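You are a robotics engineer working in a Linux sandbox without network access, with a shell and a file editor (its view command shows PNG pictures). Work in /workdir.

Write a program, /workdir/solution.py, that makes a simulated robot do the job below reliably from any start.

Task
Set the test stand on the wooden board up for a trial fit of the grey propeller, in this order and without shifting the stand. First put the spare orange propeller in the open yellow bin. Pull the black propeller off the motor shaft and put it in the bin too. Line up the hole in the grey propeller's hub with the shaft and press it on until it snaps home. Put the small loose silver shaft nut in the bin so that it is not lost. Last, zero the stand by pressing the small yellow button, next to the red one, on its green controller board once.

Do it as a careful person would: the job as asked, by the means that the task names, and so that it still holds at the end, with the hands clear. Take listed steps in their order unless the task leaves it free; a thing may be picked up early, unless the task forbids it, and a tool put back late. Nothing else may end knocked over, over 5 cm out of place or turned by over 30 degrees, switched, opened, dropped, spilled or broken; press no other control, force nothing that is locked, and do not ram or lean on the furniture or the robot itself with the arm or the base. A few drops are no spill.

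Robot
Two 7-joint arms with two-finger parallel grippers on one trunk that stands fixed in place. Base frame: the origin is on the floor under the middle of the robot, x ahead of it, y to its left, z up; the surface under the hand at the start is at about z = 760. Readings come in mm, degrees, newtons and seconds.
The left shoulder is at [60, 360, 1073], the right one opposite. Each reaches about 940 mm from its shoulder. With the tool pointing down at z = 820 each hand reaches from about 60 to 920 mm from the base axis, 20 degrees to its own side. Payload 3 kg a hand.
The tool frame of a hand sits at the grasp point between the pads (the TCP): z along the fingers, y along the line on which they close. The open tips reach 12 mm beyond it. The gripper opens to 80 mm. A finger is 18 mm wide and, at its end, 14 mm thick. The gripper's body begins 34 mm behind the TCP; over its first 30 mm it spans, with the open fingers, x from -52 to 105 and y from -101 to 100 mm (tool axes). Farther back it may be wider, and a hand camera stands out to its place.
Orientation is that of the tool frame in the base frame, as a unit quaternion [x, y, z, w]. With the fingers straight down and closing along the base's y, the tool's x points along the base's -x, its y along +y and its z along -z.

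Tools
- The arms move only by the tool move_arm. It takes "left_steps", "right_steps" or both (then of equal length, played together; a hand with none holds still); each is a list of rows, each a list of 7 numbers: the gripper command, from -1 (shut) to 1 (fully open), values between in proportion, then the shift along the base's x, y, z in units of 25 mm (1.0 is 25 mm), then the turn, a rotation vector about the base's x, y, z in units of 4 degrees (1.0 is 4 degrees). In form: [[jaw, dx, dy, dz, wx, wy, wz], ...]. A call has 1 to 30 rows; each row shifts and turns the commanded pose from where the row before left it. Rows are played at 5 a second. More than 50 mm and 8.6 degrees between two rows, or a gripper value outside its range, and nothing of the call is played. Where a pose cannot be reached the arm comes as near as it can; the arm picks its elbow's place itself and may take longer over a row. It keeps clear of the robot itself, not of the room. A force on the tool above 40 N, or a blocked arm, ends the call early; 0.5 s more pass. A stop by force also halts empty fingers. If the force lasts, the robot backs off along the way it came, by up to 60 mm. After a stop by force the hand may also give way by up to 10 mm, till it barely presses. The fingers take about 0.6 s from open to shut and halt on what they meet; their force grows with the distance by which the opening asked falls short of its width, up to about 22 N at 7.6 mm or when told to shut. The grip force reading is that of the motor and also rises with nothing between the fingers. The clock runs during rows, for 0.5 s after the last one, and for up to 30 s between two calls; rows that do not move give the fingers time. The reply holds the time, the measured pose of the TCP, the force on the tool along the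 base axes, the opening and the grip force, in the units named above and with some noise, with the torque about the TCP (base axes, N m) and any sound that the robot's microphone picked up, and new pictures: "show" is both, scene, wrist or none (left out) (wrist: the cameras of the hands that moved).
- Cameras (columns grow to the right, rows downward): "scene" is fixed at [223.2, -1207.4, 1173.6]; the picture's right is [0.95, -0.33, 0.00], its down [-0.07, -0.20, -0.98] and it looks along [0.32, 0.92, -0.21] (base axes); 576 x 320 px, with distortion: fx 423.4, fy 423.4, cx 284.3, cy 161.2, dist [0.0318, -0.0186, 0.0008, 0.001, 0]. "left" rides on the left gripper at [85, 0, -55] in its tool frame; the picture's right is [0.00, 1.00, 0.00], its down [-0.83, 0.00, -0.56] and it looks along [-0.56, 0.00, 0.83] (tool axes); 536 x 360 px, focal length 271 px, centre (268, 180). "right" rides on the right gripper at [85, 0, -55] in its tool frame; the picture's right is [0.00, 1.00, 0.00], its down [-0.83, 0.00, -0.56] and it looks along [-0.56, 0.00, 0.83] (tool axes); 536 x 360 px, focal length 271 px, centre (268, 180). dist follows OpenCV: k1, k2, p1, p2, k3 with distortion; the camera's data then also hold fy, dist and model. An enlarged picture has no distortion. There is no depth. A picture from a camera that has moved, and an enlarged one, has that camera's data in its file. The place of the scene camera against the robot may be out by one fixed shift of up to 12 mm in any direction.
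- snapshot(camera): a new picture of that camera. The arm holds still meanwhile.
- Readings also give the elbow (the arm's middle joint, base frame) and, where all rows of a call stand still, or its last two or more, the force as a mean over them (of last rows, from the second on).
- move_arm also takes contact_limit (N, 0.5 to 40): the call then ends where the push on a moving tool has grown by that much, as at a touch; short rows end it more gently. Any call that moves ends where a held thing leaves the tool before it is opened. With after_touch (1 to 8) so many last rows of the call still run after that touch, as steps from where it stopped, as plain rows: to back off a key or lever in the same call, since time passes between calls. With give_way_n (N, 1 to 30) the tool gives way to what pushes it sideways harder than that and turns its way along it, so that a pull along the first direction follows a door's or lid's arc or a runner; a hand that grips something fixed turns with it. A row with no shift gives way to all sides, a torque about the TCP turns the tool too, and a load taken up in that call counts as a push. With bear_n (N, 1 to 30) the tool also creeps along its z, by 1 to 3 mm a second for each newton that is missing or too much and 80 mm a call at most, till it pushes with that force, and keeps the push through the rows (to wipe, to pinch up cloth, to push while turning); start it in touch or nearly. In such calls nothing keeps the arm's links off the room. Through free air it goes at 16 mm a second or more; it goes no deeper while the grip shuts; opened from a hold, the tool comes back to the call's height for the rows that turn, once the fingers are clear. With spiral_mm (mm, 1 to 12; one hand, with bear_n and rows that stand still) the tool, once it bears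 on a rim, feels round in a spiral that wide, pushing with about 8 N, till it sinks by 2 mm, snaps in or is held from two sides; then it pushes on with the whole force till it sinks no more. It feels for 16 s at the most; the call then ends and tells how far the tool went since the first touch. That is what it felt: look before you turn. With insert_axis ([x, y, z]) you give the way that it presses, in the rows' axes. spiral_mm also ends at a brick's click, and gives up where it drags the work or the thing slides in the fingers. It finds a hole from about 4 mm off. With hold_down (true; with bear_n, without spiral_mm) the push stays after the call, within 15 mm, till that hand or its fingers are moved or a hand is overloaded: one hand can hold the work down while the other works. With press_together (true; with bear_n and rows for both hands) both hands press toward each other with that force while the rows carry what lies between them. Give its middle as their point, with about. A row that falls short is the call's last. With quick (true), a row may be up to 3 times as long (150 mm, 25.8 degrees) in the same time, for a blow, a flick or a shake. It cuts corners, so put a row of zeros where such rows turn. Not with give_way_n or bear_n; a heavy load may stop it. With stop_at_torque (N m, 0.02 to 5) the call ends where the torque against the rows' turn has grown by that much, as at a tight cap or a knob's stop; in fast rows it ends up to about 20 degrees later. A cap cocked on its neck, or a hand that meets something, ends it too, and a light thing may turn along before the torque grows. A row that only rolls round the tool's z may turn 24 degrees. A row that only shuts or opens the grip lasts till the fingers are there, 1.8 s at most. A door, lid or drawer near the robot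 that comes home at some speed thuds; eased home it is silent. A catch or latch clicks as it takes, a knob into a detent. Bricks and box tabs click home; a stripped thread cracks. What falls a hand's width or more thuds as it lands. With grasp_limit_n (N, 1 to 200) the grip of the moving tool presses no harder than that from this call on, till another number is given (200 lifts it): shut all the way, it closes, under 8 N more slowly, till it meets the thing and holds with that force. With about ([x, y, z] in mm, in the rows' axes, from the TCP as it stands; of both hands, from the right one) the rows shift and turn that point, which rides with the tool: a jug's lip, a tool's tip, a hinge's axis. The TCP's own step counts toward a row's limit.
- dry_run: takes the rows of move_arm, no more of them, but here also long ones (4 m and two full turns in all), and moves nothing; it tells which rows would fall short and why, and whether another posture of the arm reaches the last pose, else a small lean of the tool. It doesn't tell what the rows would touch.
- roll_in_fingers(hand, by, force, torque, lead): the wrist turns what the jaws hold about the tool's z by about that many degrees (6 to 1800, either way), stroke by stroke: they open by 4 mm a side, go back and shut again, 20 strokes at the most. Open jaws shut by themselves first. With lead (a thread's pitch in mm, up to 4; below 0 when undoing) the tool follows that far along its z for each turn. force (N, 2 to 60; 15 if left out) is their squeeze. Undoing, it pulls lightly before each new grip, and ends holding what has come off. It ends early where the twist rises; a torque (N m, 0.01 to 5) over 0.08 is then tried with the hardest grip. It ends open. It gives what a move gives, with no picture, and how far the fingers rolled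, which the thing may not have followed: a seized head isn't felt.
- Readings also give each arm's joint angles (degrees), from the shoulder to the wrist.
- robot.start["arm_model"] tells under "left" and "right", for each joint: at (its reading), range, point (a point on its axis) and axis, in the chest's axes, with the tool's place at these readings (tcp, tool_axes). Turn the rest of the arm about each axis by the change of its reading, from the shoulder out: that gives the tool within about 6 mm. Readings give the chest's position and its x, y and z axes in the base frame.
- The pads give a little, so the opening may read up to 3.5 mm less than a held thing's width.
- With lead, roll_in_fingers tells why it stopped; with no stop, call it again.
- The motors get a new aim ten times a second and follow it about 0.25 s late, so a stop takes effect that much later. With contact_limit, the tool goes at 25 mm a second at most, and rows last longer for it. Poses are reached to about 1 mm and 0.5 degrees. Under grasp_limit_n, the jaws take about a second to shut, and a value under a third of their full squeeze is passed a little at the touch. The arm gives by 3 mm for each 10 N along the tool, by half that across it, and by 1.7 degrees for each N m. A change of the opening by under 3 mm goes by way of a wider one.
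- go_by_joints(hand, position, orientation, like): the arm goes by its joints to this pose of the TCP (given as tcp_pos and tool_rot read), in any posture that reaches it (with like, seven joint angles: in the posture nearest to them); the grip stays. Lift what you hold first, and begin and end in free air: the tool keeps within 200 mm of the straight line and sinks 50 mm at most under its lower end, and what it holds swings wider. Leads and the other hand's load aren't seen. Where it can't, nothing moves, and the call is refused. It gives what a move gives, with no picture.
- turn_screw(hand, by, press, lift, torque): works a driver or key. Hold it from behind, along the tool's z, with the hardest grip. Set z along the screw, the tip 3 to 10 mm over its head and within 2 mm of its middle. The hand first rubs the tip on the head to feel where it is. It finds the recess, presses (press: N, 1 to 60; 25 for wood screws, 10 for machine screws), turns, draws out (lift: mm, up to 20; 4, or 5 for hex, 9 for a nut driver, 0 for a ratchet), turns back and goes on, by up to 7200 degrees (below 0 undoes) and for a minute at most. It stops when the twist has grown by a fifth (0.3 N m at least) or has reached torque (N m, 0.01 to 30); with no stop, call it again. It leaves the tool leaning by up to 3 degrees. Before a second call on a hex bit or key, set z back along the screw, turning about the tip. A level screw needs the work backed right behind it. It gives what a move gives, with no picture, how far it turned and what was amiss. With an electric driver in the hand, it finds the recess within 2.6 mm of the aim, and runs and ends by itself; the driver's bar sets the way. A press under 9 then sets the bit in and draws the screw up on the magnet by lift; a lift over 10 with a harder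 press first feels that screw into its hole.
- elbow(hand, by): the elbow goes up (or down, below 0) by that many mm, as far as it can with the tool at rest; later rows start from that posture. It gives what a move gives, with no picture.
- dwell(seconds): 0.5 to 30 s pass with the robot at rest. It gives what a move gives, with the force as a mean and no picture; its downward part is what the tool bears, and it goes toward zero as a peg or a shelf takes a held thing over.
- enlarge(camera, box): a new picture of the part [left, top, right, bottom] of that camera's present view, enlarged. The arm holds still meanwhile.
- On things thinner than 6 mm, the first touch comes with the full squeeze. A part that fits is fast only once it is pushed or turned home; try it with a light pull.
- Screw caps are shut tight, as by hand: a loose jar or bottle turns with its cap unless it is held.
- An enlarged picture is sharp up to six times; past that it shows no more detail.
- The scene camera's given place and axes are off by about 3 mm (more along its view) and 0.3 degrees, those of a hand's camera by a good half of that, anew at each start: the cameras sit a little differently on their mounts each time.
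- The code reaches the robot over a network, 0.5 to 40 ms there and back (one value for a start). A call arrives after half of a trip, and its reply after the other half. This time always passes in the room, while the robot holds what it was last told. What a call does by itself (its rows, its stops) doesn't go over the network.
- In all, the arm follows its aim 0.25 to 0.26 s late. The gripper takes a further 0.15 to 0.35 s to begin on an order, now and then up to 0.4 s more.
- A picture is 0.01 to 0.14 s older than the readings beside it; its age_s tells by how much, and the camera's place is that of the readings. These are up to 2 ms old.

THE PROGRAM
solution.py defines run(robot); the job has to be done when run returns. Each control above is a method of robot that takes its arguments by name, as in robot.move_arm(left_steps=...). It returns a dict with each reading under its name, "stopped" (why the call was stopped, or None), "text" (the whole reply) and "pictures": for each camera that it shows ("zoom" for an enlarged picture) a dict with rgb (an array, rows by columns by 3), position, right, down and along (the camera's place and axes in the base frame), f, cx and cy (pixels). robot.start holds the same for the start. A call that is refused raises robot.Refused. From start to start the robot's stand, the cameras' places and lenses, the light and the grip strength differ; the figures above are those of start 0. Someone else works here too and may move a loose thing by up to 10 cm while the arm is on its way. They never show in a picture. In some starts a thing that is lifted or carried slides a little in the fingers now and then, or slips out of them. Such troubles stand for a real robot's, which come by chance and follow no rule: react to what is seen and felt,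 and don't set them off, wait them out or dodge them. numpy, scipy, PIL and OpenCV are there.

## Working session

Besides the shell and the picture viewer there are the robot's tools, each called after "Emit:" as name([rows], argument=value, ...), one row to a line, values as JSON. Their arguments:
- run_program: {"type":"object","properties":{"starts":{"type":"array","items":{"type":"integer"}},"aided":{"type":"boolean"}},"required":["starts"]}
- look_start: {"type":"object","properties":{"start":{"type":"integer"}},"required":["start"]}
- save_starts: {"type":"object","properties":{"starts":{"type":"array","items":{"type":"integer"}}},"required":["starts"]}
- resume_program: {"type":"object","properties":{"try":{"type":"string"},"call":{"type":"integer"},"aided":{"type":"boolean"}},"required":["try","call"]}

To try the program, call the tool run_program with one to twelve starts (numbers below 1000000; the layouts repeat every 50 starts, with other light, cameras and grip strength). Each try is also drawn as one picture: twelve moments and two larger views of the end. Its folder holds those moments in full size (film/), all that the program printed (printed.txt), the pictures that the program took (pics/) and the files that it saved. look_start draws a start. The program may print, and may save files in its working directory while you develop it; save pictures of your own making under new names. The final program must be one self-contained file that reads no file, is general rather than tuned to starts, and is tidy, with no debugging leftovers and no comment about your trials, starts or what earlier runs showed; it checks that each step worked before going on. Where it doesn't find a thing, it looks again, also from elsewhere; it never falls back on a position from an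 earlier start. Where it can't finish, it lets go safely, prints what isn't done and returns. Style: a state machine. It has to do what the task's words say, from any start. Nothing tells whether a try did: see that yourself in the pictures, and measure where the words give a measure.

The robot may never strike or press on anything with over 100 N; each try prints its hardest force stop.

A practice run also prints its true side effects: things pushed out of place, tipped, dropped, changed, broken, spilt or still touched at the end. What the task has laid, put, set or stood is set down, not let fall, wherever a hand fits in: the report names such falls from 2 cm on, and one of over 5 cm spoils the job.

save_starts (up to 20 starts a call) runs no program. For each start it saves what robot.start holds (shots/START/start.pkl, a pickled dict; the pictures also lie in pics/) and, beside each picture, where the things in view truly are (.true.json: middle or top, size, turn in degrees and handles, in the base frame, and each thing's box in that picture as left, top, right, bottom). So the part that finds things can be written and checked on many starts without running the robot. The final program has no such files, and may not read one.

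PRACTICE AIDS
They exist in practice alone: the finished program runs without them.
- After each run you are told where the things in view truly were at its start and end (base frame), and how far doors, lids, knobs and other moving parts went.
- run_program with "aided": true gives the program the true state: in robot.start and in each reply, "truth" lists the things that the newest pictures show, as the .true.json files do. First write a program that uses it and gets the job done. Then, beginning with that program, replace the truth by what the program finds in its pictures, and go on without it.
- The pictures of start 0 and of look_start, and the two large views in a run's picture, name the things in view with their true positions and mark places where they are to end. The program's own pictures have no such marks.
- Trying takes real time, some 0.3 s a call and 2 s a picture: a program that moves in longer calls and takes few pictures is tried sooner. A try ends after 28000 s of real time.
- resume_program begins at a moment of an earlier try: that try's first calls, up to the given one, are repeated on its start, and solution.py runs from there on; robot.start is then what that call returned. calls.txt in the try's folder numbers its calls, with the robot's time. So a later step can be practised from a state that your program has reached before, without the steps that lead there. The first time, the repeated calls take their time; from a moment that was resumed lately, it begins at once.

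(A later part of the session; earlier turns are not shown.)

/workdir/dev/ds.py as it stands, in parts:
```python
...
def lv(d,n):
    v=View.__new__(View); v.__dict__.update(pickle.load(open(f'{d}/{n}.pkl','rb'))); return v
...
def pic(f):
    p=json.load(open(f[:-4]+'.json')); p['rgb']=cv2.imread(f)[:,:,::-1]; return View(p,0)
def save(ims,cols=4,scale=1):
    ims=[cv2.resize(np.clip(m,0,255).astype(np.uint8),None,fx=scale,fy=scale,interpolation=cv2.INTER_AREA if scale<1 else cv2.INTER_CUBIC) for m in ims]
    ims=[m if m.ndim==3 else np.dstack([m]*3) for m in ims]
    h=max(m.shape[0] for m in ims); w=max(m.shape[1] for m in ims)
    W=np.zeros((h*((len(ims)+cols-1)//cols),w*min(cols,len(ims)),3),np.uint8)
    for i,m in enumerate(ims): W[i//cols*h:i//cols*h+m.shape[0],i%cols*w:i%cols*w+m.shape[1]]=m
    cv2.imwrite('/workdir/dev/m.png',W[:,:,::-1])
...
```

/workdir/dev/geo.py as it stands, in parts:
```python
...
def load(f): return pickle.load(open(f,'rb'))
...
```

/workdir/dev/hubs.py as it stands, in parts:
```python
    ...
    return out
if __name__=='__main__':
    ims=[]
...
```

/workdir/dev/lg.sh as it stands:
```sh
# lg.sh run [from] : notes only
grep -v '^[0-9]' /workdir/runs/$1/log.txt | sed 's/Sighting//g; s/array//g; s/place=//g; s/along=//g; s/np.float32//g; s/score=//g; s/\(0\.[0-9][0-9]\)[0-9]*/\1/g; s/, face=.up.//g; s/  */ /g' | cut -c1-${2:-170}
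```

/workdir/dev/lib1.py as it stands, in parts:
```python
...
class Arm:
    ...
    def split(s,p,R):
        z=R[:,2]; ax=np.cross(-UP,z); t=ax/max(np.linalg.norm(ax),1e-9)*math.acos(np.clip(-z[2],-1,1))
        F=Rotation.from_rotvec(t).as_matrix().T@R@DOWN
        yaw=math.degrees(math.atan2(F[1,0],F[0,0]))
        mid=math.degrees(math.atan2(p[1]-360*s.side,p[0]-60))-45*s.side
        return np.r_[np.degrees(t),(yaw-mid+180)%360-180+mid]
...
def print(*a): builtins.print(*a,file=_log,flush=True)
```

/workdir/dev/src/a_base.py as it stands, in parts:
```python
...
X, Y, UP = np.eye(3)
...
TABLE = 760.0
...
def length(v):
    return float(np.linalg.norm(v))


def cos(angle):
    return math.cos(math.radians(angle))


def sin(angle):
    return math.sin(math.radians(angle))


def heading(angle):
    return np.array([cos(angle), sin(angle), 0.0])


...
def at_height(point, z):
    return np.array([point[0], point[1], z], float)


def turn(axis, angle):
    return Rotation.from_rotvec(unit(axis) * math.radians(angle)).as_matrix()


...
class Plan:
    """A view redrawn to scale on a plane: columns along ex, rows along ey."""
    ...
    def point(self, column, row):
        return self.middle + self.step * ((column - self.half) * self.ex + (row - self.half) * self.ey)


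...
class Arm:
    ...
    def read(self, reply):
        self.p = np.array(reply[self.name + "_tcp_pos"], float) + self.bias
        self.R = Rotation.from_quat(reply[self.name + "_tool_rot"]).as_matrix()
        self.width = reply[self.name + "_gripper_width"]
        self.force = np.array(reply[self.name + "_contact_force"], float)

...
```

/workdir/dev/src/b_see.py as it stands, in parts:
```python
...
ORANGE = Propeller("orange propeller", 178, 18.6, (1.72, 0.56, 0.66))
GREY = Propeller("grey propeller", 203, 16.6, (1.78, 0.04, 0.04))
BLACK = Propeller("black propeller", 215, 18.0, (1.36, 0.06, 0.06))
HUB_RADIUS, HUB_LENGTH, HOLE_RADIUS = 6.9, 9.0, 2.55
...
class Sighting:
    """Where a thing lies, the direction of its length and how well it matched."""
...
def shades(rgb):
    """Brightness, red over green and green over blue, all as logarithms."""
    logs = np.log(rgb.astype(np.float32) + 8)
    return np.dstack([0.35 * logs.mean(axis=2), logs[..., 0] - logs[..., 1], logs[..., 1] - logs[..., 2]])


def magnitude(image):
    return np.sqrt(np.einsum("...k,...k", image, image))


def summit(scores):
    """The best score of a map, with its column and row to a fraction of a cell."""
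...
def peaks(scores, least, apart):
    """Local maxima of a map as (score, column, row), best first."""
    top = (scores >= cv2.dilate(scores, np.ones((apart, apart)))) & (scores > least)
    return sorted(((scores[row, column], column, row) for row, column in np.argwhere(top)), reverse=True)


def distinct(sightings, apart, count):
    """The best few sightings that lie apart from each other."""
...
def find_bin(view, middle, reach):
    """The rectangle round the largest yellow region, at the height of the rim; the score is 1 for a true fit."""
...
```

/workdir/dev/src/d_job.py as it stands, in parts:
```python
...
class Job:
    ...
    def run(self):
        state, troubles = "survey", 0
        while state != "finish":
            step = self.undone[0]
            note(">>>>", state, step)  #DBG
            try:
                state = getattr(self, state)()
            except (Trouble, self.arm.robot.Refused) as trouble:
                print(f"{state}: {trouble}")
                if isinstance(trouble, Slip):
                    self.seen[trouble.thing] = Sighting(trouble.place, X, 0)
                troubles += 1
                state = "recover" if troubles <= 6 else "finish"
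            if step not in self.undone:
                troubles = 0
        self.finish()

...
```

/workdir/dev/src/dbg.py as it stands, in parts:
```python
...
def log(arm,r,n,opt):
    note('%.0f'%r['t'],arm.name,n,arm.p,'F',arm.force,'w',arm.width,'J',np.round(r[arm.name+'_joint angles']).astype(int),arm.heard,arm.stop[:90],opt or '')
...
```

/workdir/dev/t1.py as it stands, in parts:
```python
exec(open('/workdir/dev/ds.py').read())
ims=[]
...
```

```bash
cd /workdir; for s in 8 9 10 12 13 14; do echo "== $s"; grep -E 'INDUCED|LANDED|TROUBLE' runs/033_start$s/log.txt | grep -v 'slipped' | sed 's/ propeller//g; s/\.0//g; s/  */ /g' | uniq | awk '{if($1=="INDUCED")printf "%s | ",$0; else print}' | sed 's/INDUCED //; s/LANDED //' | cut -c1-170; done
```

```text
== 8
orange 236 [ 535.4 -245.8 910.1] | 1 orange ([563, -241, 765], 176, 175, [757, 772])
black 126 [ 652.5 -111.3 909.2] | 2 black ([688, -119, 765], 167, 180, [760, 769])
TROUBLE fetch_propeller the black was not found
grey 218 [680.2 -29.8 930.4] | 3 grey ([666, -36, 765], -9, 0, [760, 769])
TROUBLE fetch_propeller the left arm was stopped (stopped in row 3 (left hand): the arm was blocked (forearm o)
TROUBLE fetch_propeller the left arm was stopped (stopped in row 4 (left hand): the arm was blocked (forearm o)
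TROUBLE fetch_nut the fingers did not meet the table where it should be
== 9
orange 593 [ 472.6 143.1 1011.7] | 1 orange ([487, 45, 768], 32, 24, [757, 780])
TROUBLE fetch_propeller the orange was not found
black 97 [579.9 -41.8 909.4] | 2 black ([663, -28, 768], -125, 67, [665, 871])
TROUBLE fetch_propeller the black was not found
grey 217 [584.5 25.3 929.1] | 3 grey ([567, 17, 768], 0, 176, [756, 779])
grey 214 [636.2 31.6 931.2] | 4 grey ([635, -66, 769], 87, 38, [756, 783])
TROUBLE fetch_propeller the grey was not found
shaft nut 61 [ 546. -120. 923.] | 5 shaft nut ([542, -118, 765], -98, 90, [760, 770])
shaft nut 374 [495.2 133.2 964.4] | 6 shaft nut ([513, 149, 765], -84, 90, [758, 772])
== 10
orange 802 [559.2 201.7 897.4] | 1 orange ([460, 135, 769], -49, 2, [763, 775])
black 116 [618.7 -95.2 909.9] | 2 black ([710, -106, 765], 166, 180, [760, 769])
TROUBLE fetch_propeller the black was not found
grey 428 [730.6 -50. 879. ] | 3 grey ([782, -18, 765], 25, 179, [759, 770])
TROUBLE fetch_propeller no hand gets at the grey
shaft nut 356 [504.5 52.7 960.5] | 4 shaft nut ([524, 31, 765], -49, 90, [759, 771])
== 12
orange 485 [ 529.9 -15.7 1009.6] | 1 orange ([516, -92, 765], 103, 175, [757, 772])
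black 152 [ 631.2 -128.6 908.4] | 2 black ([650, -161, 765], -110, 3, [754, 776])
TROUBLE fetch_propeller the black does not lie still
TROUBLE recover the left arm was stopped (out of reach)
== 13
orange 488 [ 431.7 33.4 1009.7] | 1 orange ([465, -55, 766], 123, 10, [754, 778])
black 185 [ 504.1 -109.5 909.8] | 2 black ([547, -79, 765], 152, 180, [760, 769])
black 265 [ 436.2 -170.8 910.1] | 3 black ([469, -143, 765], 5, 3, [754, 776])
grey 160 [525.4 10.2 930.4] | 4 grey ([557, -71, 765], 47, 0, [760, 769])
grey 133 [576.4 -52.9 929.1] | 5 grey ([557, -73, 765], 46, 0, [760, 769])
TROUBLE fetch_nut the left arm was stopped (out of reach)
TROUBLE recover the left arm was stopped (out of reach)
== 14
orange 315 [ 441.4 -127.7 1010.3] | 1 orange ([386, -156, 765], 97, 2, [759, 771])
TROUBLE fetch_propeller the orange was not found
black 50 [704.4 -44.6 904.7] | 2 black ([766, -25, 765], 154, 180, [760, 769])
TROUBLE fetch_propeller the black was not found
grey 348 [730.4 -7.8 886.1] | 3 grey ([780, -42, 770], 37, 153, [758, 781])
TROUBLE fetch_propeller no hand gets at the grey
shaft nut 478 [511.6 176.7 960.3] | 4 shaft nut ([496, 241, 771], 130, 0, [764, 777])
```

```bash
cd /workdir; cat > dev/t2.py <<'E'
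exec(open('/workdir/dev/ds.py').read())
ims=[]
for f in sorted(glob.glob(sys.argv[1]+'/d*_true.pkl')):
    name,p,t=pickle.load(open(f,'rb'))
    if name.split()[0] not in sys.argv[2] or not t: continue
    d,n=f.rsplit('/',1); n=n[:-9]
    try: v=lv(d,n+'_close')
    except: continue
    P=Plan(v,np.array(t['centre']),130,1,Y,X)
    im=np.clip((P.rgb/255)**0.75*255,0,255).astype(np.uint8).copy(); cv2.putText(im,d[5:].replace('_start',' ')+' '+n+' t%d'%t['tilt'],(2,12),0,.45,(0,255,0),1); ims.append(im)
save(ims,5,1)
E
python dev/t2.py 'runs/033_*' 'black grey'
```

```text
(no output)
```

View /workdir/dev/m.png

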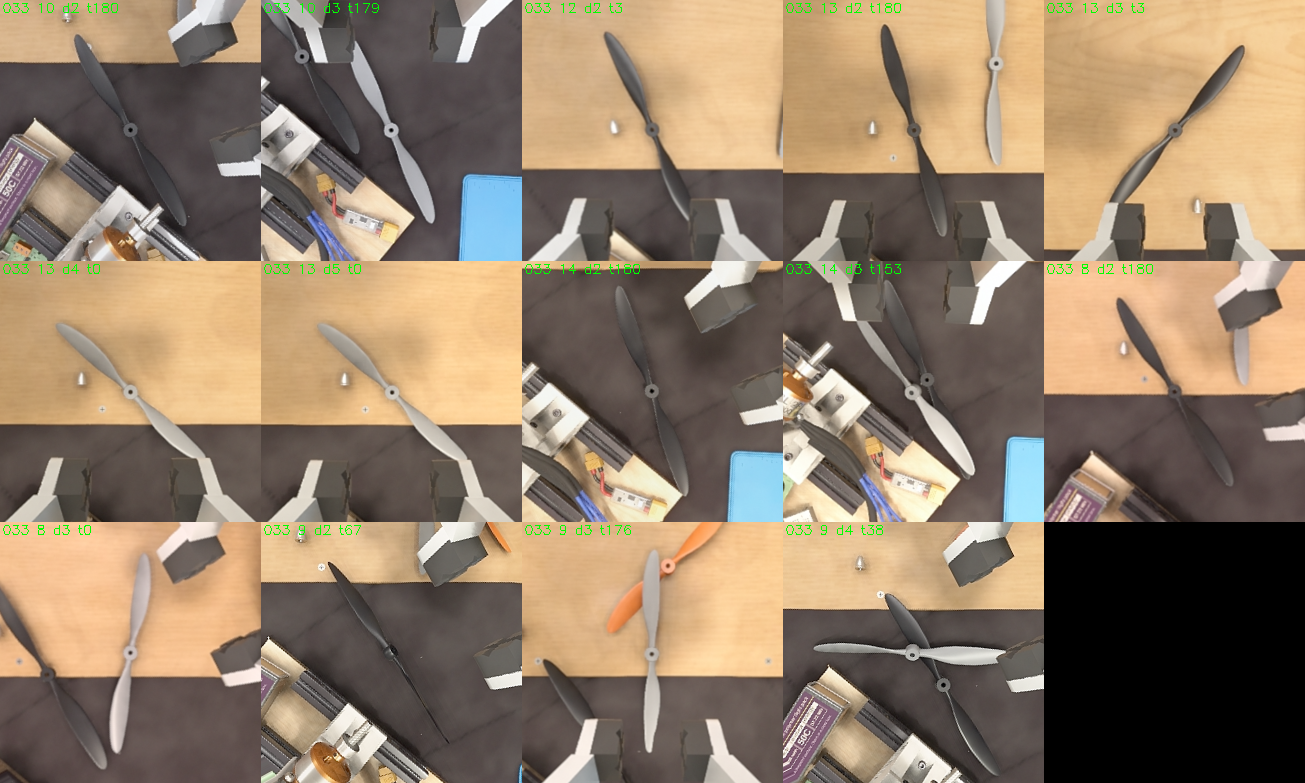

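```bash
cd /workdir; f() { sed 's/Sighting//g; s/array//g; s/place=//g; s/along=//g; s/score=//g; s/\(0\.[0-9][0-9]\)[0-9]*/\1/g; s/, face=.up.//g; s/  */ /g; s/stopped in row//; s/(left hand): //; s/the force on the tool changed by as much as was asked; the c/touch/' | cut -c1-${1:-175}; }; echo == 10; grep -n -B3 -A3 '40 N\|above' runs/033_start10/log.txt | f 220| head -20;  sed -n '/lay_in_bin orange/,/measure_shaft/p' runs/033_start10/log.txt | f; echo == 8; grep -B6 -A3 -m1 'blocked' runs/033_start8/log.txt | f 230;  echo == 12; grep -B8 -A3 -m1 'out of reach' runs/033_start12/log.txt | f; echo == 13; grep -B6 -A4 -m1 'out of reach' runs/033_start13/log.txt | f
```

```text
== 10
40-95 right 15 [ 479.8 -380.3 1080.7] F [-1.4 0.4 -0.3] w 31.3 J [-16 -23 12 141 6 62 -8] 
41- TRUE orange propeller taken (([-61.7, 0.2, 46.8]), [483.0, -201.0, 860.0], 132.0, 28, [849.0, 870.0]) believed [-60.5 -0. 45.9]
42->>>> lay_in_bin orange
43:102 left 33 [559.2 201.7 897.4] F [-1.9 1. 5.9] w 6.6 J [ 34 12 -16 132 6 36 -147]  30 the force on the tool passed its limit at 40 N (the reading 
44-INDUCED orange propeller 802 [559.2 201.7 897.4]
45-TROUBLE lay_in_bin the orange propeller slipped out of the fingers
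46->>>> recover orange
>>>> lay_in_bin orange
102 left 33 [559.2 201.7 897.4] F [-1.9 1. 5.9] w 6.6 J [ 34 12 -16 132 6 36 -147]  30 the force on the tool passed its limit at 40 N (the reading 
INDUCED orange propeller 802 [559.2 201.7 897.4]
TROUBLE lay_in_bin the orange propeller slipped out of the fingers
>>>> recover orange
104 left 4 [559.1 201.8 897.4] F [ 0.1 -0.8 0.6] w 23.5 J [ 34 12 -16 132 6 36 -147] 
106 left 6 [558.5 202. 920.5] F [-0.4 1. -0.4] w 23.5 J [ 34 9 -17 132 4 39 -146] 
112 left 31 [ 480.9 381. 1078.7] F [-0.3 0.6 0.1] w 23.5 J [ 10 -23 -12 141 -5 61 1] 
113 left 31 [ 481. 380.9 1078.5] F [ 0.1 0.1 -0.7] w 23.5 J [ 10 -23 -12 141 -5 61 1] 
115 left 9 [ 600.6 202.4 1086.5] F [-0.1 0.1 1.3] w 23.5 J [ 16 25 -4 79 9 108 13] 
LANDED 1 orange propeller ([460.0, 135.0, 769.0], -49.0, 2, [763.0, 775.0])
118 left 9 [501.1 135.8 924. ] F [ 0.3 0.1 -0.5] w 23.5 J [ 22 21 0 112 12 80 17] 
>>>> check_bin orange
120 left 8 [ 536.2 180.3 1067.7] F [ 0.3 -0.7 0.2] w 23.5 J [ 18 15 -2 98 10 100 16] 
121 left 5 [ 489.8 137.2 1067.5] F [-1.1 -0.3 0.5] w 23.5 J [ 21 9 1 106 12 97 20] 
>>>> measure_shaft black
== 8
>>>> fetch_propeller grey
304 right 25 [ 477.9 -379.1 1079.5] F [ 0.4 0.5 -0.2] w 31.6 J [-29 -25 25 141 12 63 -12] 
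310 left 25 [657.9 -65.4 922.1] F [ 0.7 0.6 -0.1] w 24.3 J [ 31 49 19 70 -49 78 -60] 
close look (([664.9, -35.9, 766. ]), ([-1. , 0.2, 0. ]), 0.68)
316 left 19 [664.4 -35.6 820.7] F [0. 0. 0.2] w 32.2 J [ 16 46 18 98 -84 21 -88] 
near (([664.8, -36.3, 766. ]), ([-1. , 0.2, 0. ]), 0.70) Grip(hub=([-4.8, 0. , 10.3]), lean=35)
318 left 4 [663.4 -36.8 807.5] F [-1.3 -0.2 -0.4] w 32.2 J [ 16 47 17 97 -85 21 -87]  3 the arm was blocked (forearm on something outside); the comm 
TROUBLE fetch_propeller the left arm was stopped ( 3 the arm was blocked (forearm o)
>>>> recover grey
320 left 4 [663.5 -36.8 807.7] F [-0.6 -0.4 0.1] w 32.2 J [ 16 47 17 97 -85 21 -87] 
== 12
421 right 13 [ 480.4 -378.4 1080.7] F [ 0.1 1. -0.3] w 31.4 J [-79 -57 61 137 48 83 -41] 
428 left 31 [ 647.6 -162.1 820.7] F [-0.2 -0.6 -0.7] w 32.8 J [ 42 58 7 70 -52 52 -77] 
428 left 31 [ 647.6 -162. 820.6] F [ 0.9 -0.4 0. ] w 32.8 J [ 42 58 7 70 -52 52 -77] 
near None Grip(hub=([-4.8, 0. , 10.3]), lean=35)
TROUBLE fetch_propeller the black propeller does not lie still
>>>> recover grey
431 left 4 [ 647.6 -162. 820.7] F [ 0.3 -0.3 0.1] w 32.8 J [ 42 58 7 70 -52 52 -77] 
432 left 6 [ 633.5 -168. 841.1] F [0.4 0.2 0.2] w 32.8 J [ 43 55 8 72 -52 53 -76] 
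434 left 32 [ 634.3 -169.2 1002.6] F [ 0.5 -0.4 0.4] w 32.8 J [ 42 42 11 72 -46 64 -86] out of reach 
TROUBLE recover the left arm was stopped (out of reach)
>>>> recover grey
435 left 4 [ 634.3 -169.6 1002.5] F [ 0. -0.1 0.1] w 32.8 J [ 42 42 11 72 -46 64 -86] 
== 13
494 right 32 [ 800.6 -247.9 890.7] F [ 0.4 0.1 -0.6] w 32.0 J [-34 56 55 95 -94 46 -98] 
495 right 32 [ 801. -248.6 851.5] F [ 0. -0.4 -0.3] w 32.0 J [-32 59 52 93 -97 44 -95] 
close look []
497 right 8 [ 797.7 -245.4 1085.3] F [-0.3 -0.2 0.2] w 32.0 J [ -41 43 69 93 -74 56 -113] 
506 right 29 [ 478.9 -379. 1078.1] F [ 0.6 -0.3 1. ] w 32.0 J [-124 38 129 140 -31 69 23] 
513 left 38 [ 639.6 4.9 1014.5] F [-0.6 0.5 0.2] w 32.2 J [-87 -52 100 120 -50 -29 -61] 
515 left 38 [650.5 -18.8 904.4] F [-1. 1.3 0.7] w 32.2 J [ -96 -60 122 120 -4 -33 -109] out of reach 
TROUBLE fetch_nut the left arm was stopped (out of reach)
>>>> recover nut
516 left 4 [650.4 -19. 904.5] F [-1.3 0.2 0.1] w 32.2 J [ -96 -60 122 120 -4 -33 -109] 
517 left 6 [640.9 -17. 908.9] F [ 0.2 0.4 -0.3] w 32.2 J [ -94 -59 121 122 -4 -33 -109] out of reach 
```

```bash
cd /workdir; python - <<'E'
exec(open('/workdir/dev/ds.py').read())
for s in (9,10):
  d=f'runs/033_start{s}'
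  last=None
  for f in sorted(glob.glob(d+'/pics/*_left.png')+glob.glob(d+'/pics/*_right.png')):
    v=pic(f)
    if v.origin[2]<1100: continue
    b=find_bin(v,v.origin,450)
    if b and b.score>.9 and (last is None or length(b.place-last)>6):
        print(s,f[-14:],b.place,b.along); last=b.place
E
grep -c . runs/033_start9/calls.txt; ls runs/033_start9/pics | grep png | head -24 | tr '\n' ' '; grep -n "" runs/033_start9/log.txt | sed -n '18,52p' | cut -c1-70
```

```text
9 s/015_left.png [450.5 229.  760. ] [ 1. -0. -0.]
9 s/114_left.png [455.49 301.9  760.  ] [1.   0.01 0.  ]
10 s/011_left.png [500.4 181.  760. ] [ 1. -0. -0.]
10 s/079_left.png [452.02 138.84 760.  ] [ 1.   -0.02 -0.  ]
347
000_left.png 000_right.png 000_scene.png 006_right.png 011_left.png 015_left.png 018_right.png 022_zoom.png 023_zoom.png 028_right.png 032_right.png 045_right.png 055_right.png 067_left.png 076_left.png 077_left.png 080_left.png 084_left.png 087_left.png 091_left.png 095_left.png 099_right.png 104_left.png 108_left.png 18:58 right 4 [ 448.7 -218.5  787.1] F [-0.3 -0.2  0.4] w 32.1 J [ 14 
19:59 right 2 [ 448.4 -218.9  784.2] F [-0.3  1.1 -0.3] w 32.1 J [ 15 
20:60 right 2 [ 449.4 -219.7  785.3] F [-0.1  0.2  0.3] w 32.1 J [ 15 
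21:61 right 2 [ 448.5 -218.6  784.2] F [-0.3  0.1 -0.5] w 32.1 J [ 15 
22:62 right 2 [ 448.6 -218.7  784.3] F [-0.2 -0.1  0.2] w 32.1 J [ 15 
23:63 right 2 [ 448.5 -218.7  784.2] F [ 0.2 -0.4 -0.4] w 32.1 J [ 15 
24:65 right 10 [ 448.  -218.6  774.5] F [-0.1  0.5  0.9] w 32.1 J [ 15
25:66 right 2 [ 449.2 -217.7  775.5] F [ 0.1 -0.1 -0.6] w 32.1 J [ 15 
26:67 right 2 [ 449.9 -218.4  775.4] F [ 0.4 -0.4 -1.1] w 32.1 J [ 15 
27:68 right 4 [ 449.9 -218.4  775.4] F [-0.7 -0.5  0.8] w 13.1 J [ 15 
28:   TRUE orange propeller picked (array([-4.7, -1.1,  9.4]), [451.0,
29:70 right 4 [ 450.1 -217.6  825.6] F [ 0.4 -0.4 -0.7] w 13.1 J [ 14 
30:>>>> hand_over orange
31:76 right 30 [ 438.5 -156.   865.7] F [-1.5  0.5 -1.1] w 13.1 J [ 14
32:77 right 2 [ 438.5 -156.   865.9] F [ 0.8 -0.6 -0.3] w 13.1 J [ 14 
33:78 right 2 [ 437.7 -156.8  867.4] F [ 0.8 -0.2 -0.4] w 13.1 J [ 14 
34:83 left 19 [410.  -79.5 885. ] F [-0.3  0.3 -0.3] w 36.4 J [ 40  17
35:84 right 1 [ 437.9 -156.8  867.1] F [ 0.5 -0.5 -0.4] w 13.1 J [ 14 
36:   TRUE orange propeller giving (array([-4.9,  0.9,  9.9]), [443.0,
37:85 left 4 [394.6 -93.1 862.3] F [-0.4 -0.3 -0.7] w 36.4 J [ 41  20 
38:86 left 2 [394.6 -93.2 862.3] F [ 0.  -0.9 -0.8] w 36.4 J [ 41  20 
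39:87 left 2 [394.  -91.4 862.1] F [-0.7  0.7 -0.1] w 36.4 J [ 41  20 
40:88 left 2 [394.3 -91.4 863.3] F [0.4 0.  0.7] w 36.4 J [ 41  20   7
41:89 left 2 [393.4 -92.  863.2] F [-0.3  0.3  0.7] w 36.4 J [ 41  20 
42:90 left 4 [393.4 -92.  863.1] F [-0.1  0.8  0. ] w 2.7 J [ 41  20  
43:92 right 4 [ 438.  -156.5  867.2] F [ 0.6  0.1 -0.8] w 31.3 J [ 14 
44:93 right 5 [ 411.6 -180.5  902.7] F [-0.5  0.   0.2] w 31.3 J [ 12 
45:97 right 15 [ 479.9 -383.5 1081.7] F [0.  0.5 0. ] w 31.3 J [ -8 -2
46:   TRUE orange propeller taken (array([-61.6,  -1.6,  46.5]), [442.
47:>>>> lay_in_bin orange
48:102 left 22 [ 472.6  143.1 1011.7] F [-0.4  0.7 -0.2] w 8.6 J [  26
49:INDUCED orange propeller 593 [ 472.6  143.1 1011.7]
50:TROUBLE lay_in_bin the orange propeller slipped out of the fingers
51:>>>> recover orange
52:103 left 4 [ 472.6  143.1 1011.7] F [0.1 0.4 1.1] w 24.2 J [  26  -
```

```bash
cd /workdir; cat > dev/newprop.py <<'E'
def outline(kind, x, y, roll):
    """Signed distance to the edge of a propeller that is rolled about its length, x, as seen from above."""
    share = np.abs(x) / (kind.span / 2)
    stations = [0.1, 0.2, 0.3, 0.5, 0.7, 0.9, 1.0]
    middle = np.interp(share, stations, [0, 0.4, 1, 1.9, 1.1, -0.8, -1.4]) * np.sign(x) * -cos(roll)
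    half = np.interp(share, stations, [0.36, 0.45, 0.71, 1, 0.97, 0.67, 0.2]) * kind.chord / 2
    half = np.maximum(half * np.abs(cos(roll) - sin(roll) * np.sign(x) * np.interp(share, [0.3, 1], [0.6, 0.18])), 1.2)
    blades = np.maximum(np.abs(y - middle) - half, np.abs(x) - kind.span / 2)
    return np.minimum(blades, np.hypot(x, y) - HUB_RADIUS)


def directions(image, floor):
    """The direction of an image's edges as a doubled angle, of length near 1 where the slope is above floor."""
    across, down = (np.atleast_3d(cv2.Sobel(image.astype(np.float32), -1, *way)) / 8 for way in ((1, 0), (0, 1)))
    xx, yy, xy = (across ** 2).mean(axis=2), (down ** 2).mean(axis=2), (across * down).mean(axis=2)
    return np.dstack([xx - yy, 2 * xy]) / (xx + yy + floor ** 2)[..., None]


def propeller_cues(view, kind, middle, reach, step, along=X):
    """A plan with its edges' directions and its likeness to the propeller's shade."""
    plan = Plan(view, middle, reach, step, along, np.cross(UP, along))
    edges = directions(cv2.GaussianBlur(np.log(plan.rgb + 8), (0, 0), BL / step), FL * step)
    likeness = np.exp(-(magnitude(shades(plan.rgb) - np.float32(kind.shade)) / SW) ** 2)
    return plan, np.dstack([edges, likeness]) * plan.seen[..., None]


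def propeller_template(kind, x, y, roll, width):
    """Rewards edges on the outline and the right shade inside it, and neither just outside."""
    edge = outline(kind, x, y, roll)
    rim, halo, body = np.exp(-(edge / width) ** 2), np.exp(-(edge / width - 3) ** 2), 1.0 * (edge < 0)
    rim, halo, body = rim / rim.sum(), halo / halo.sum(), body / body.sum()
    return np.dstack([directions(edge, 0.01) * (rim - HA * halo)[..., None], SB * (body - halo)]).astype(np.float32)


def spot_propellers(view, kind, middle, reach):
    plan, cues = propeller_cues(view, kind, middle, reach + kind.span / 2 + 10, 1.5)
    margin = int(reach / plan.step)
    x, y = plan.x[margin:-margin, margin:-margin], plan.y[margin:-margin, margin:-margin]
    found = []
    for angle in range(0, 180, 3):
        template = propeller_template(kind, x * cos(angle) + y * sin(angle), y * cos(angle) - x * sin(angle), 0, 3)
        scores = cv2.matchTemplate(cues, template, cv2.TM_CCORR)
        found += [Sighting(plan.point(plan.half + column - margin, plan.half + row - margin), heading(angle), score)
                  for score, column, row in peaks(scores, 0.1, 15)[:3]]
    return distinct(found, 25, 6)


def fit_propeller(view, kind, rough):
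    plan, cues = propeller_cues(view, kind, rough.place, kind.span / 2 + 26, 0.5, rough.along)
    x, y = (ticks[plan.half - 56:plan.half + 57, 40:-40] for ticks in (plan.x, plan.y))
    def fit(angle, roll):
        template = propeller_template(kind, x * cos(angle) + y * sin(angle), y * cos(angle) - x * sin(angle), roll, WI)
        scores = cv2.matchTemplate(cues[plan.half - 76:plan.half + 77], template, cv2.TM_CCORR)
        score, column, row = summit(scores)
        return Sighting(plan.point(plan.half + column - 40, plan.half + row - 20), turn(UP, angle) @ plan.ex, score, roll)
    best = max((fit(angle, roll) for angle in np.arange(-4, 4.1, 0.8) for roll in (0, 180, 35, -35, 70, -70)), key=lambda f: f.score)
    return best
BL,FL,SW,HA,SB,WI=0.8,0.012,0.3,0.6,0.5,1.3
E
cat > dev/t3.py <<'E'
exec(open('/workdir/dev/ds.py').read()); exec(open('/workdir/dev/newprop.py').read())
from multiprocessing import Pool
import time
cv2.setNumThreads(1)
for a in sys.argv[2:]: exec(a)
K={k.name:k for k in (ORANGE,GREY,BLACK)}
def job(a):
    f,which=a
    name,p,t=pickle.load(open(f,'rb')); d,n=f.rsplit('/',1); n=n[:-9]
    if name not in K or not t: return
    try: v=lv(d,n+'_'+which)
    except: return
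    c=np.array(t['centre']); t0=time.time()
    r=spot_propellers(v,K[name],at_height(p if which=='wide' else c+[25,-20,0],766),260 if which=='wide' else 120)
    fits=[fit_propeller(v,K[name],x) for x in r]
    ok=[i for i,x in enumerate(fits) if length((x.place-c)[:2])<8]
    bad=max([x.score for x in fits if length((x.place-c)[:2])>=8],default=0)
    g=max((fits[i] for i in ok),key=lambda x:x.score) if ok else None
    return '%s %s %-6s %-5s t%-3d '%(d[5:].replace('_start',' '),n,name[:6],which,t['tilt'])+('rank%d %.2f fit %.2f roll %4d err %s'%(ok[0],r[ok[0]].score,g.score,g.face,np.round((g.place-c)[:2],1)) if ok else 'MISSED')+' false %.2f  %.1fs'%(bad,time.time()-t0)
if __name__=='__main__':
    fs=sorted(glob.glob(sys.argv[1]+'/d*_true.pkl'))
    with Pool(8) as P:
        for o in P.map(job,[(f,w) for w in ('wide','close') for f in fs]):
            if o: print(o)
E
nproc; python dev/t3.py 'runs/033_*'
```

```text
2
033 10 d1 orange wide  t2   rank0 0.76 fit 0.68 roll    0 err [-1.4  0.1] false 0.53  104.4s
033 10 d2 black  wide  t180 rank1 0.51 fit 0.62 roll  180 err [-0.2  0.5] false 0.62  121.5s
033 10 d3 grey p wide  t179 rank0 0.90 fit 0.95 roll  180 err [ 0.2 -0.4] false 0.57  113.0s
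033 12 d1 orange wide  t175 rank0 0.80 fit 0.85 roll  180 err [-1.1  0.7] false 0.59  102.7s
033 12 d2 black  wide  t3   rank0 0.90 fit 0.86 roll    0 err [-0.9  0. ] false 0.60  123.3s
033 13 d1 orange wide  t10  rank0 0.83 fit 0.80 roll    0 err [0.5 0.6] false 0.57  105.2s
033 13 d2 black  wide  t180 rank0 0.80 fit 0.86 roll  180 err [-0.8 -0.1] false 0.70  120.0s
033 13 d3 black  wide  t3   rank0 0.91 fit 0.89 roll    0 err [0.3 0.4] false 0.65  116.4s
033 13 d4 grey p wide  t0   rank0 1.02 fit 0.95 roll    0 err [ 0.4 -0.1] false 0.58  116.2s
033 13 d5 grey p wide  t0   rank0 1.07 fit 0.96 roll    0 err [1.  0.7] false 0.56  112.4s
033 14 d1 orange wide  t2   rank0 0.78 fit 0.77 roll    0 err [-0.1  0.5] false 0.58  108.2s
033 14 d2 black  wide  t180 rank5 0.48 fit 0.48 roll  180 err [-0.  -0.7] false 0.62  116.0s
033 14 d3 grey p wide  t153 rank0 0.84 fit 0.79 roll  -35 err [ 1.  -0.8] false 0.53  116.7s
033 8 d1 orange wide  t175 rank0 0.76 fit 0.80 roll  180 err [ 1.3 -0.5] false 0.57  102.0s
033 8 d2 black  wide  t180 rank0 0.70 fit 0.80 roll  180 err [0.4 0.7] false 0.56  120.6s
033 8 d3 grey p wide  t0   rank0 1.03 fit 0.95 roll    0 err [1.  0.3] false 0.63  106.6s
033 9 d1 orange wide  t24  rank0 0.74 fit 0.74 roll    0 err [ 1.3 -1.3] false 0.53  108.1s
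033 9 d2 black  wide  t67  MISSED false 0.59  112.0s
033 9 d3 grey p wide  t176 rank0 0.92 fit 0.98 roll  180 err [ 1.  -0.5] false 0.56  107.5s
033 9 d4 grey p wide  t38  rank1 0.49 fit 0.54 roll  -35 err [ 1.6 -1.8] false 0.60  100.5s
033 10 d1 orange close t2   rank0 0.77 fit 0.66 roll    0 err [-1.5  1. ] false 0.62  90.0s
033 10 d2 black  close t180 rank0 0.56 fit 0.57 roll  180 err [0.1 0. ] false 0.57  94.8s
033 10 d3 grey p close t179 rank0 0.85 fit 0.82 roll  180 err [ 0.1 -0.2] false 0.59  97.0s
033 12 d1 orange close t175 rank0 0.84 fit 0.87 roll  180 err [-1.   0.3] false 0.58  91.7s
033 12 d2 black  close t3   rank0 0.87 fit 0.77 roll    0 err [-1.  -0.5] false 0.65  98.2s
033 13 d1 orange close t10  rank0 0.87 fit 0.77 roll    0 err [-0.3  0.8] false 0.53  91.7s
033 13 d2 black  close t180 rank0 0.88 fit 0.92 roll  180 err [-0.2  0.2] false 0.64  93.9s
033 13 d3 black  close t3   rank0 0.90 fit 0.79 roll    0 err [-0.9  1.6] false 0.53  102.9s
033 13 d4 grey p close t0   rank0 0.93 fit 0.87 roll    0 err [0.6 0.2] false 0.61  89.4s
033 13 d5 grey p close t0   rank0 0.97 fit 0.88 roll    0 err [1.1 1. ] false 0.59  94.4s
033 14 d1 orange close t2   rank0 0.91 fit 0.82 roll    0 err [-0.3  0.1] false 0.53  55.0s
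033 14 d2 black  close t180 rank1 0.48 fit 0.47 roll  180 err [-0.6 -1. ] false 0.50  93.4s
033 14 d3 grey p close t153 rank0 0.80 fit 0.79 roll  -35 err [ 0.8 -0.2] false 0.59  55.8s
033 8 d1 orange close t175 rank0 0.77 fit 0.83 roll  180 err [ 0.3 -0.2] false 0.48  85.5s
033 8 d2 black  close t180 rank0 0.75 fit 0.71 roll  180 err [-0.1  0.4] false 0.55  64.3s
033 8 d3 grey p close t0   rank0 1.05 fit 0.99 roll    0 err [ 0.6 -0.2] false 0.66  40.1s
033 9 d1 orange close t24  rank0 0.74 fit 0.68 roll   35 err [-0.8 -0.6] false 0.49  55.8s
033 9 d2 black  close t67  rank4 0.46 fit 0.55 roll   70 err [-1.1 -2.1] false 0.57  42.1s
033 9 d3 grey p close t176 rank0 0.95 fit 0.97 roll  180 err [ 0.3 -1.1] false 0.53  58.6s
033 9 d4 grey p close t38  rank0 0.80 fit 0.89 roll  -35 err [-0.2 -0.7] false 0.68  37.2s
```

```bash
cd /workdir; python - <<'E'
exec(open('/workdir/dev/ds.py').read())
ims=[]
for d,n in (('14','d2'),('10','d2'),('9','d2'),('8','d2')):
    d='runs/033_start'+d
    name,p,t=pickle.load(open(f'{d}/{n}_true.pkl','rb'))
    for w in ('close',):
        v=lv(d,n+'_'+w); P=Plan(v,np.array(t['centre']),120,0.5,heading(t['yaw']),heading(t['yaw']+90))
        s=shades(cv2.GaussianBlur(P.rgb,(0,0),1.5))[180:300]; s0=shades(P.rgb)[180:300]
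        med=np.median(s[:,150:330].reshape(-1,3),0)
        ims+=[128+(s0[...,0]-med[0])*900, 128+((s[...,1]-s[...,2])-(med[1]-med[2]))*500]
        core=(np.abs(P.y)<3)&(np.abs(np.abs(P.x)-55)<20); ring=(np.abs(np.abs(P.y)-18)<3)&(np.abs(P.x)<80)
        print(d,np.median(shades(P.rgb)[core],0),np.median(shades(P.rgb)[ring],0))
save(ims,2,1.3)
E
```

```text
runs/033_start14 [1.43 0.17 0.08] [1.43 0.17 0.08]
runs/033_start10 [ 1.36  0.12 -0.01] [ 1.37  0.12 -0.02]
runs/033_start9 [1.43 0.13 0.04] [1.42 0.12 0.04]
runs/033_start8 [1.62 0.27 0.2 ] [1.47 0.28 0.24]
```

View /workdir/dev/m.png

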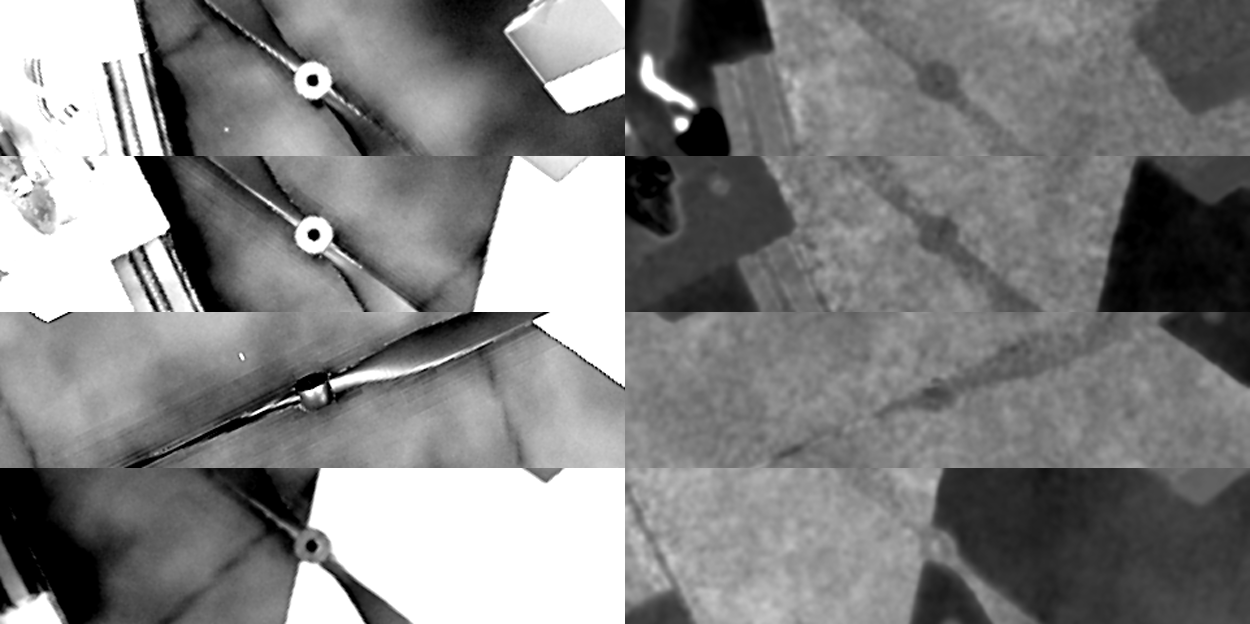

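```bash
cd /workdir; cat > dev/newprop.py <<'E'
def blade_edges(kind, roll):
    """Points on the four edges of the blades and the normals there, as complex numbers, seen from above."""
    share, stations = np.linspace(0.14, 0.95, 18), [0.1, 0.2, 0.3, 0.5, 0.7, 0.9, 1.0]
    middle = np.interp(share, stations, [0, 0.4, 1, 1.9, 1.1, -0.8, -1.4]) * -cos(roll)
    half = np.interp(share, stations, [0.36, 0.45, 0.71, 1, 0.97, 0.67, 0.2]) * kind.chord / 2
    pitch = np.interp(share, [0.3, 1], [0.6, 0.18])
    points = np.array([end * (share * kind.span / 2 + 1j * (middle + side * np.maximum(half * abs(cos(roll) - end * sin(roll) * pitch), 1)))
                       for end in (1, -1) for side in (1, -1)])
    return points, np.exp(1j * np.angle(np.gradient(points, axis=1))) * 1j


def edge_field(plan):
    """The edges' normals as complex numbers of doubled angle, whose size nears 1 on any clear edge."""
    smooth = cv2.GaussianBlur(np.log(plan.rgb + 8), (0, 0), BL / plan.step)
    slope = (cv2.Sobel(smooth, -1, 1, 0) + 1j * cv2.Sobel(smooth, -1, 0, 1)) / (8 * plan.step)
    return (slope ** 2).mean(axis=2) / ((np.abs(slope) ** 2).mean(axis=2) + FL ** 2) * plan.seen


def find_propeller(view, kind, middle, reach):
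    plan = Plan(view, at_height(middle, TABLE + 6), reach + kind.span / 2 + 8, 0.7)
    field, shade = edge_field(plan), shades(plan.rgb)

    def at(image, points):
        cells = np.clip(np.round(points / plan.step).astype(np.complex64), -plan.half * (1 + 1j), plan.half * (1 + 1j)) if 0 else points / plan.step
        return image[np.rint(cells.imag).astype(int) + plan.half, np.rint(cells.real).astype(int) + plan.half]

    def agreement(points, normals):
        return (at(field, points) * np.conj(normals) ** 2).real

    def fit(hubs, angles, roll):
        points, normals = blade_edges(kind, roll)
        turns = np.exp(1j * np.radians(angles))[:, None, None]
        points, normals = hubs[:, None, None, None] + turns * points, turns * normals
        seen = at(plan.seen, points)
        edges = (agreement(points, normals).sum(axis=-1) + 0.5) / (seen.sum(axis=-1) + 2)
        scores = (edges.mean(axis=-1) + edges.min(axis=-1)) / 2 + HW * at(rings, hubs)[:, None]
        hub, angle = np.unravel_index(scores.argmax(), scores.shape)
        inside = (points[hub, angle, ::2] + points[hub, angle, 1::2]) / 2
        own = np.median(at(shade, inside)[at(plan.seen, inside)], axis=0) if seen[hub, angle].mean() > 0.3 else np.zeros(3)
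        return scores[hub, angle] , hubs[hub], angles[angle], roll, length(own - kind.shade)

    offsets = plan.x[plan.half - 14:plan.half + 15, plan.half - 14:plan.half + 15]
    offsets = offsets + 1j * offsets.T
    ring = sum(np.exp(-(np.abs(offsets) - radius) ** 2) for radius in (HUB_RADIUS, HOLE_RADIUS))
    ring = ring / ring.sum() * np.exp(2j * np.angle(offsets))
    rings = sum(cv2.filter2D(part(field).astype(np.float32), -1, part(ring)) for part in (np.real, np.imag))
    hubs = [(column - plan.half + 1j * (row - plan.half)) * plan.step
            for _, column, row in peaks(rings * (np.hypot(plan.x, plan.y) < reach), 0.12, 11)[:NC]]
    rough = sorted((fit(np.array([hub]), np.arange(0, 180, 1.0), roll) for hub in hubs for roll in (0, 180, 70, -70)), key=lambda f: -f[0])
    rough = [r for r in rough if r[4] < 0.4][:8]
    shifts = offsets[11:18, 11:18].ravel()
    fits = [max((fit(hub + shifts, angle + np.arange(-2, 2.1, 0.5), roll) for roll in (0, 180, 35, -35, 70, -70)), key=lambda f: f[0]) for _, hub, angle, _, _ in rough]
    return [Sighting(plan.middle + [hub.real, hub.imag, 0], heading(angle), score, (roll,round(off,2),round(float(at(rings,np.array(hub))),2))) for score, hub, angle, roll, off in fits if off < 0.4]
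BL,FL,HW,NC=0.8,0.012,0.4,60
E
cat > dev/t3.py <<'E'
exec(open('/workdir/dev/ds.py').read()); exec(open('/workdir/dev/newprop.py').read())
from multiprocessing import Pool
import time
cv2.setNumThreads(1)
for a in sys.argv[2:]: exec(a)
K={k.name:k for k in (ORANGE,GREY,BLACK)}
def job(f):
    name,p,t=pickle.load(open(f,'rb')); d,n=f.rsplit('/',1); n=n[:-9]
    if name not in K or not t: return
    o='%-6s %s %-5s t%-3d'%(d[5:].replace('_start',' '),n,name[:5],t['tilt']); S=[]
    for which in ('wide','close'):
        try: v=lv(d,n+'_'+which)
        except: continue
        c=np.array(t['centre']); t0=time.time()
        fits=find_propeller(v,K[name],at_height(p if which=='wide' else c+[25,-20,0],766),260 if which=='wide' else 120)
        ok=[x for x in fits if length((x.place-c)[:2])<8]
        bad=max([x.score for x in fits if length((x.place-c)[:2])>=8],default=0)
        g=max(ok,key=lambda x:x.score) if ok else None
        o+=' | '+('%.2f %s e%.1f'%(g.score,g.face,length((g.place-c)[:2])) if ok else 'MISSED')+' F%.2f'%bad
        S.append((g.score if g else 0,bad,time.time()-t0))
    return o,S
if __name__=='__main__':
    fs=sorted(glob.glob(sys.argv[1]+'/d*_true.pkl'))
    with Pool(2) as P: R=[r for r in P.map(job,fs) if r]
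    for o,S in R:
        if min(s[0] for s in S)<globals().get('SHOW',9): print(o)
    S=np.array([s for o,S in R for s in S]); print('true',np.sort(S[:,0])[:10],'false',np.sort(S[:,1])[::-1][:6],'time',S[:,2].max())
E
python dev/t3.py 'runs/033_*'
```

```text
033 10 d1 orang t2   | 1.10 (0, 0.17, 0.73) e2.4 F0.54 | 1.09 (0, 0.15, 0.78) e2.5 F0.65
033 10 d2 black t180 | 1.13 (180, 0.12, 0.89) e0.5 F0.79 | 1.18 (180, 0.12, 0.89) e0.4 F0.75
033 10 d3 grey  t179 | 1.25 (180, 0.09, 0.87) e0.4 F1.05 | 1.25 (180, 0.09, 0.88) e0.4 F0.95
033 12 d1 orang t175 | 1.11 (180, 0.06, 0.73) e1.5 F0.64 | 1.18 (180, 0.03, 0.81) e0.9 F0.55
033 12 d2 black t3   | 1.10 (35, 0.07, 0.6) e1.1 F0.80 | 1.14 (0, 0.12, 0.7) e1.0 F0.70
033 13 d1 orang t10  | 1.06 (35, 0.04, 0.63) e1.2 F0.75 | 1.16 (35, 0.06, 0.79) e0.4 F0.71
033 13 d2 black t180 | 1.09 (180, 0.09, 0.67) e0.4 F0.70 | 1.10 (180, 0.04, 0.7) e0.4 F0.65
033 13 d3 black t3   | 1.14 (70, 0.11, 0.64) e0.6 F0.58 | 1.15 (0, 0.15, 0.67) e1.0 F0.71
033 13 d4 grey  t0   | 1.17 (0, 0.06, 0.79) e0.6 F0.65 | 1.20 (0, 0.07, 0.81) e0.6 F0.69
033 13 d5 grey  t0   | 1.19 (0, 0.04, 0.81) e1.3 F0.69 | 1.20 (0, 0.05, 0.82) e1.2 F0.71
033 14 d1 orang t2   | 1.11 (35, 0.11, 0.82) e1.3 F0.72 | 1.13 (0, 0.08, 0.8) e0.4 F0.54
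033 14 d2 black t180 | 1.02 (180, 0.09, 0.94) e0.7 F0.97 | 1.10 (180, 0.08, 0.91) e0.4 F0.65
033 14 d3 grey  t153 | 1.02 (70, 0.06, 0.59) e5.1 F0.86 | 1.05 (-35, 0.08, 0.61) e1.2 F0.88
033 8  d1 orang t175 | 0.98 (180, 0.12, 0.57) e0.4 F0.32 | 1.11 (180, 0.09, 0.7) e0.4 F0.44
033 8  d2 black t180 | 0.99 (180, 0.09, 0.53) e0.7 F0.78 | 0.91 (0, 0.09, 0.55) e0.6 F0.74
033 8  d3 grey  t0   | 1.17 (0, 0.07, 0.78) e0.6 F0.87 | 1.19 (0, 0.06, 0.79) e0.6 F0.89
033 9  d1 orang t24  | 0.98 (-70, 0.13, 0.56) e1.3 F0.58 | 1.13 (35, 0.13, 0.72) e1.1 F0.40
033 9  d2 black t67  | 0.91 (70, 0.06, 0.39) e1.7 F0.70 | 0.92 (70, 0.06, 0.26) e2.6 F0.76
033 9  d3 grey  t176 | 1.15 (180, 0.07, 0.78) e1.6 F0.60 | 1.15 (180, 0.03, 0.79) e1.6 F0.54
033 9  d4 grey  t38  | MISSED F0.99 | 1.10 (-35, 0.04, 0.52) e1.2 F0.68
true [0.   0.91 0.91 0.92 0.98 0.98 0.99 1.02 1.02 1.05] false [1.05 0.99 0.97 0.95 0.89 0.88] time 1.751593828201294
```

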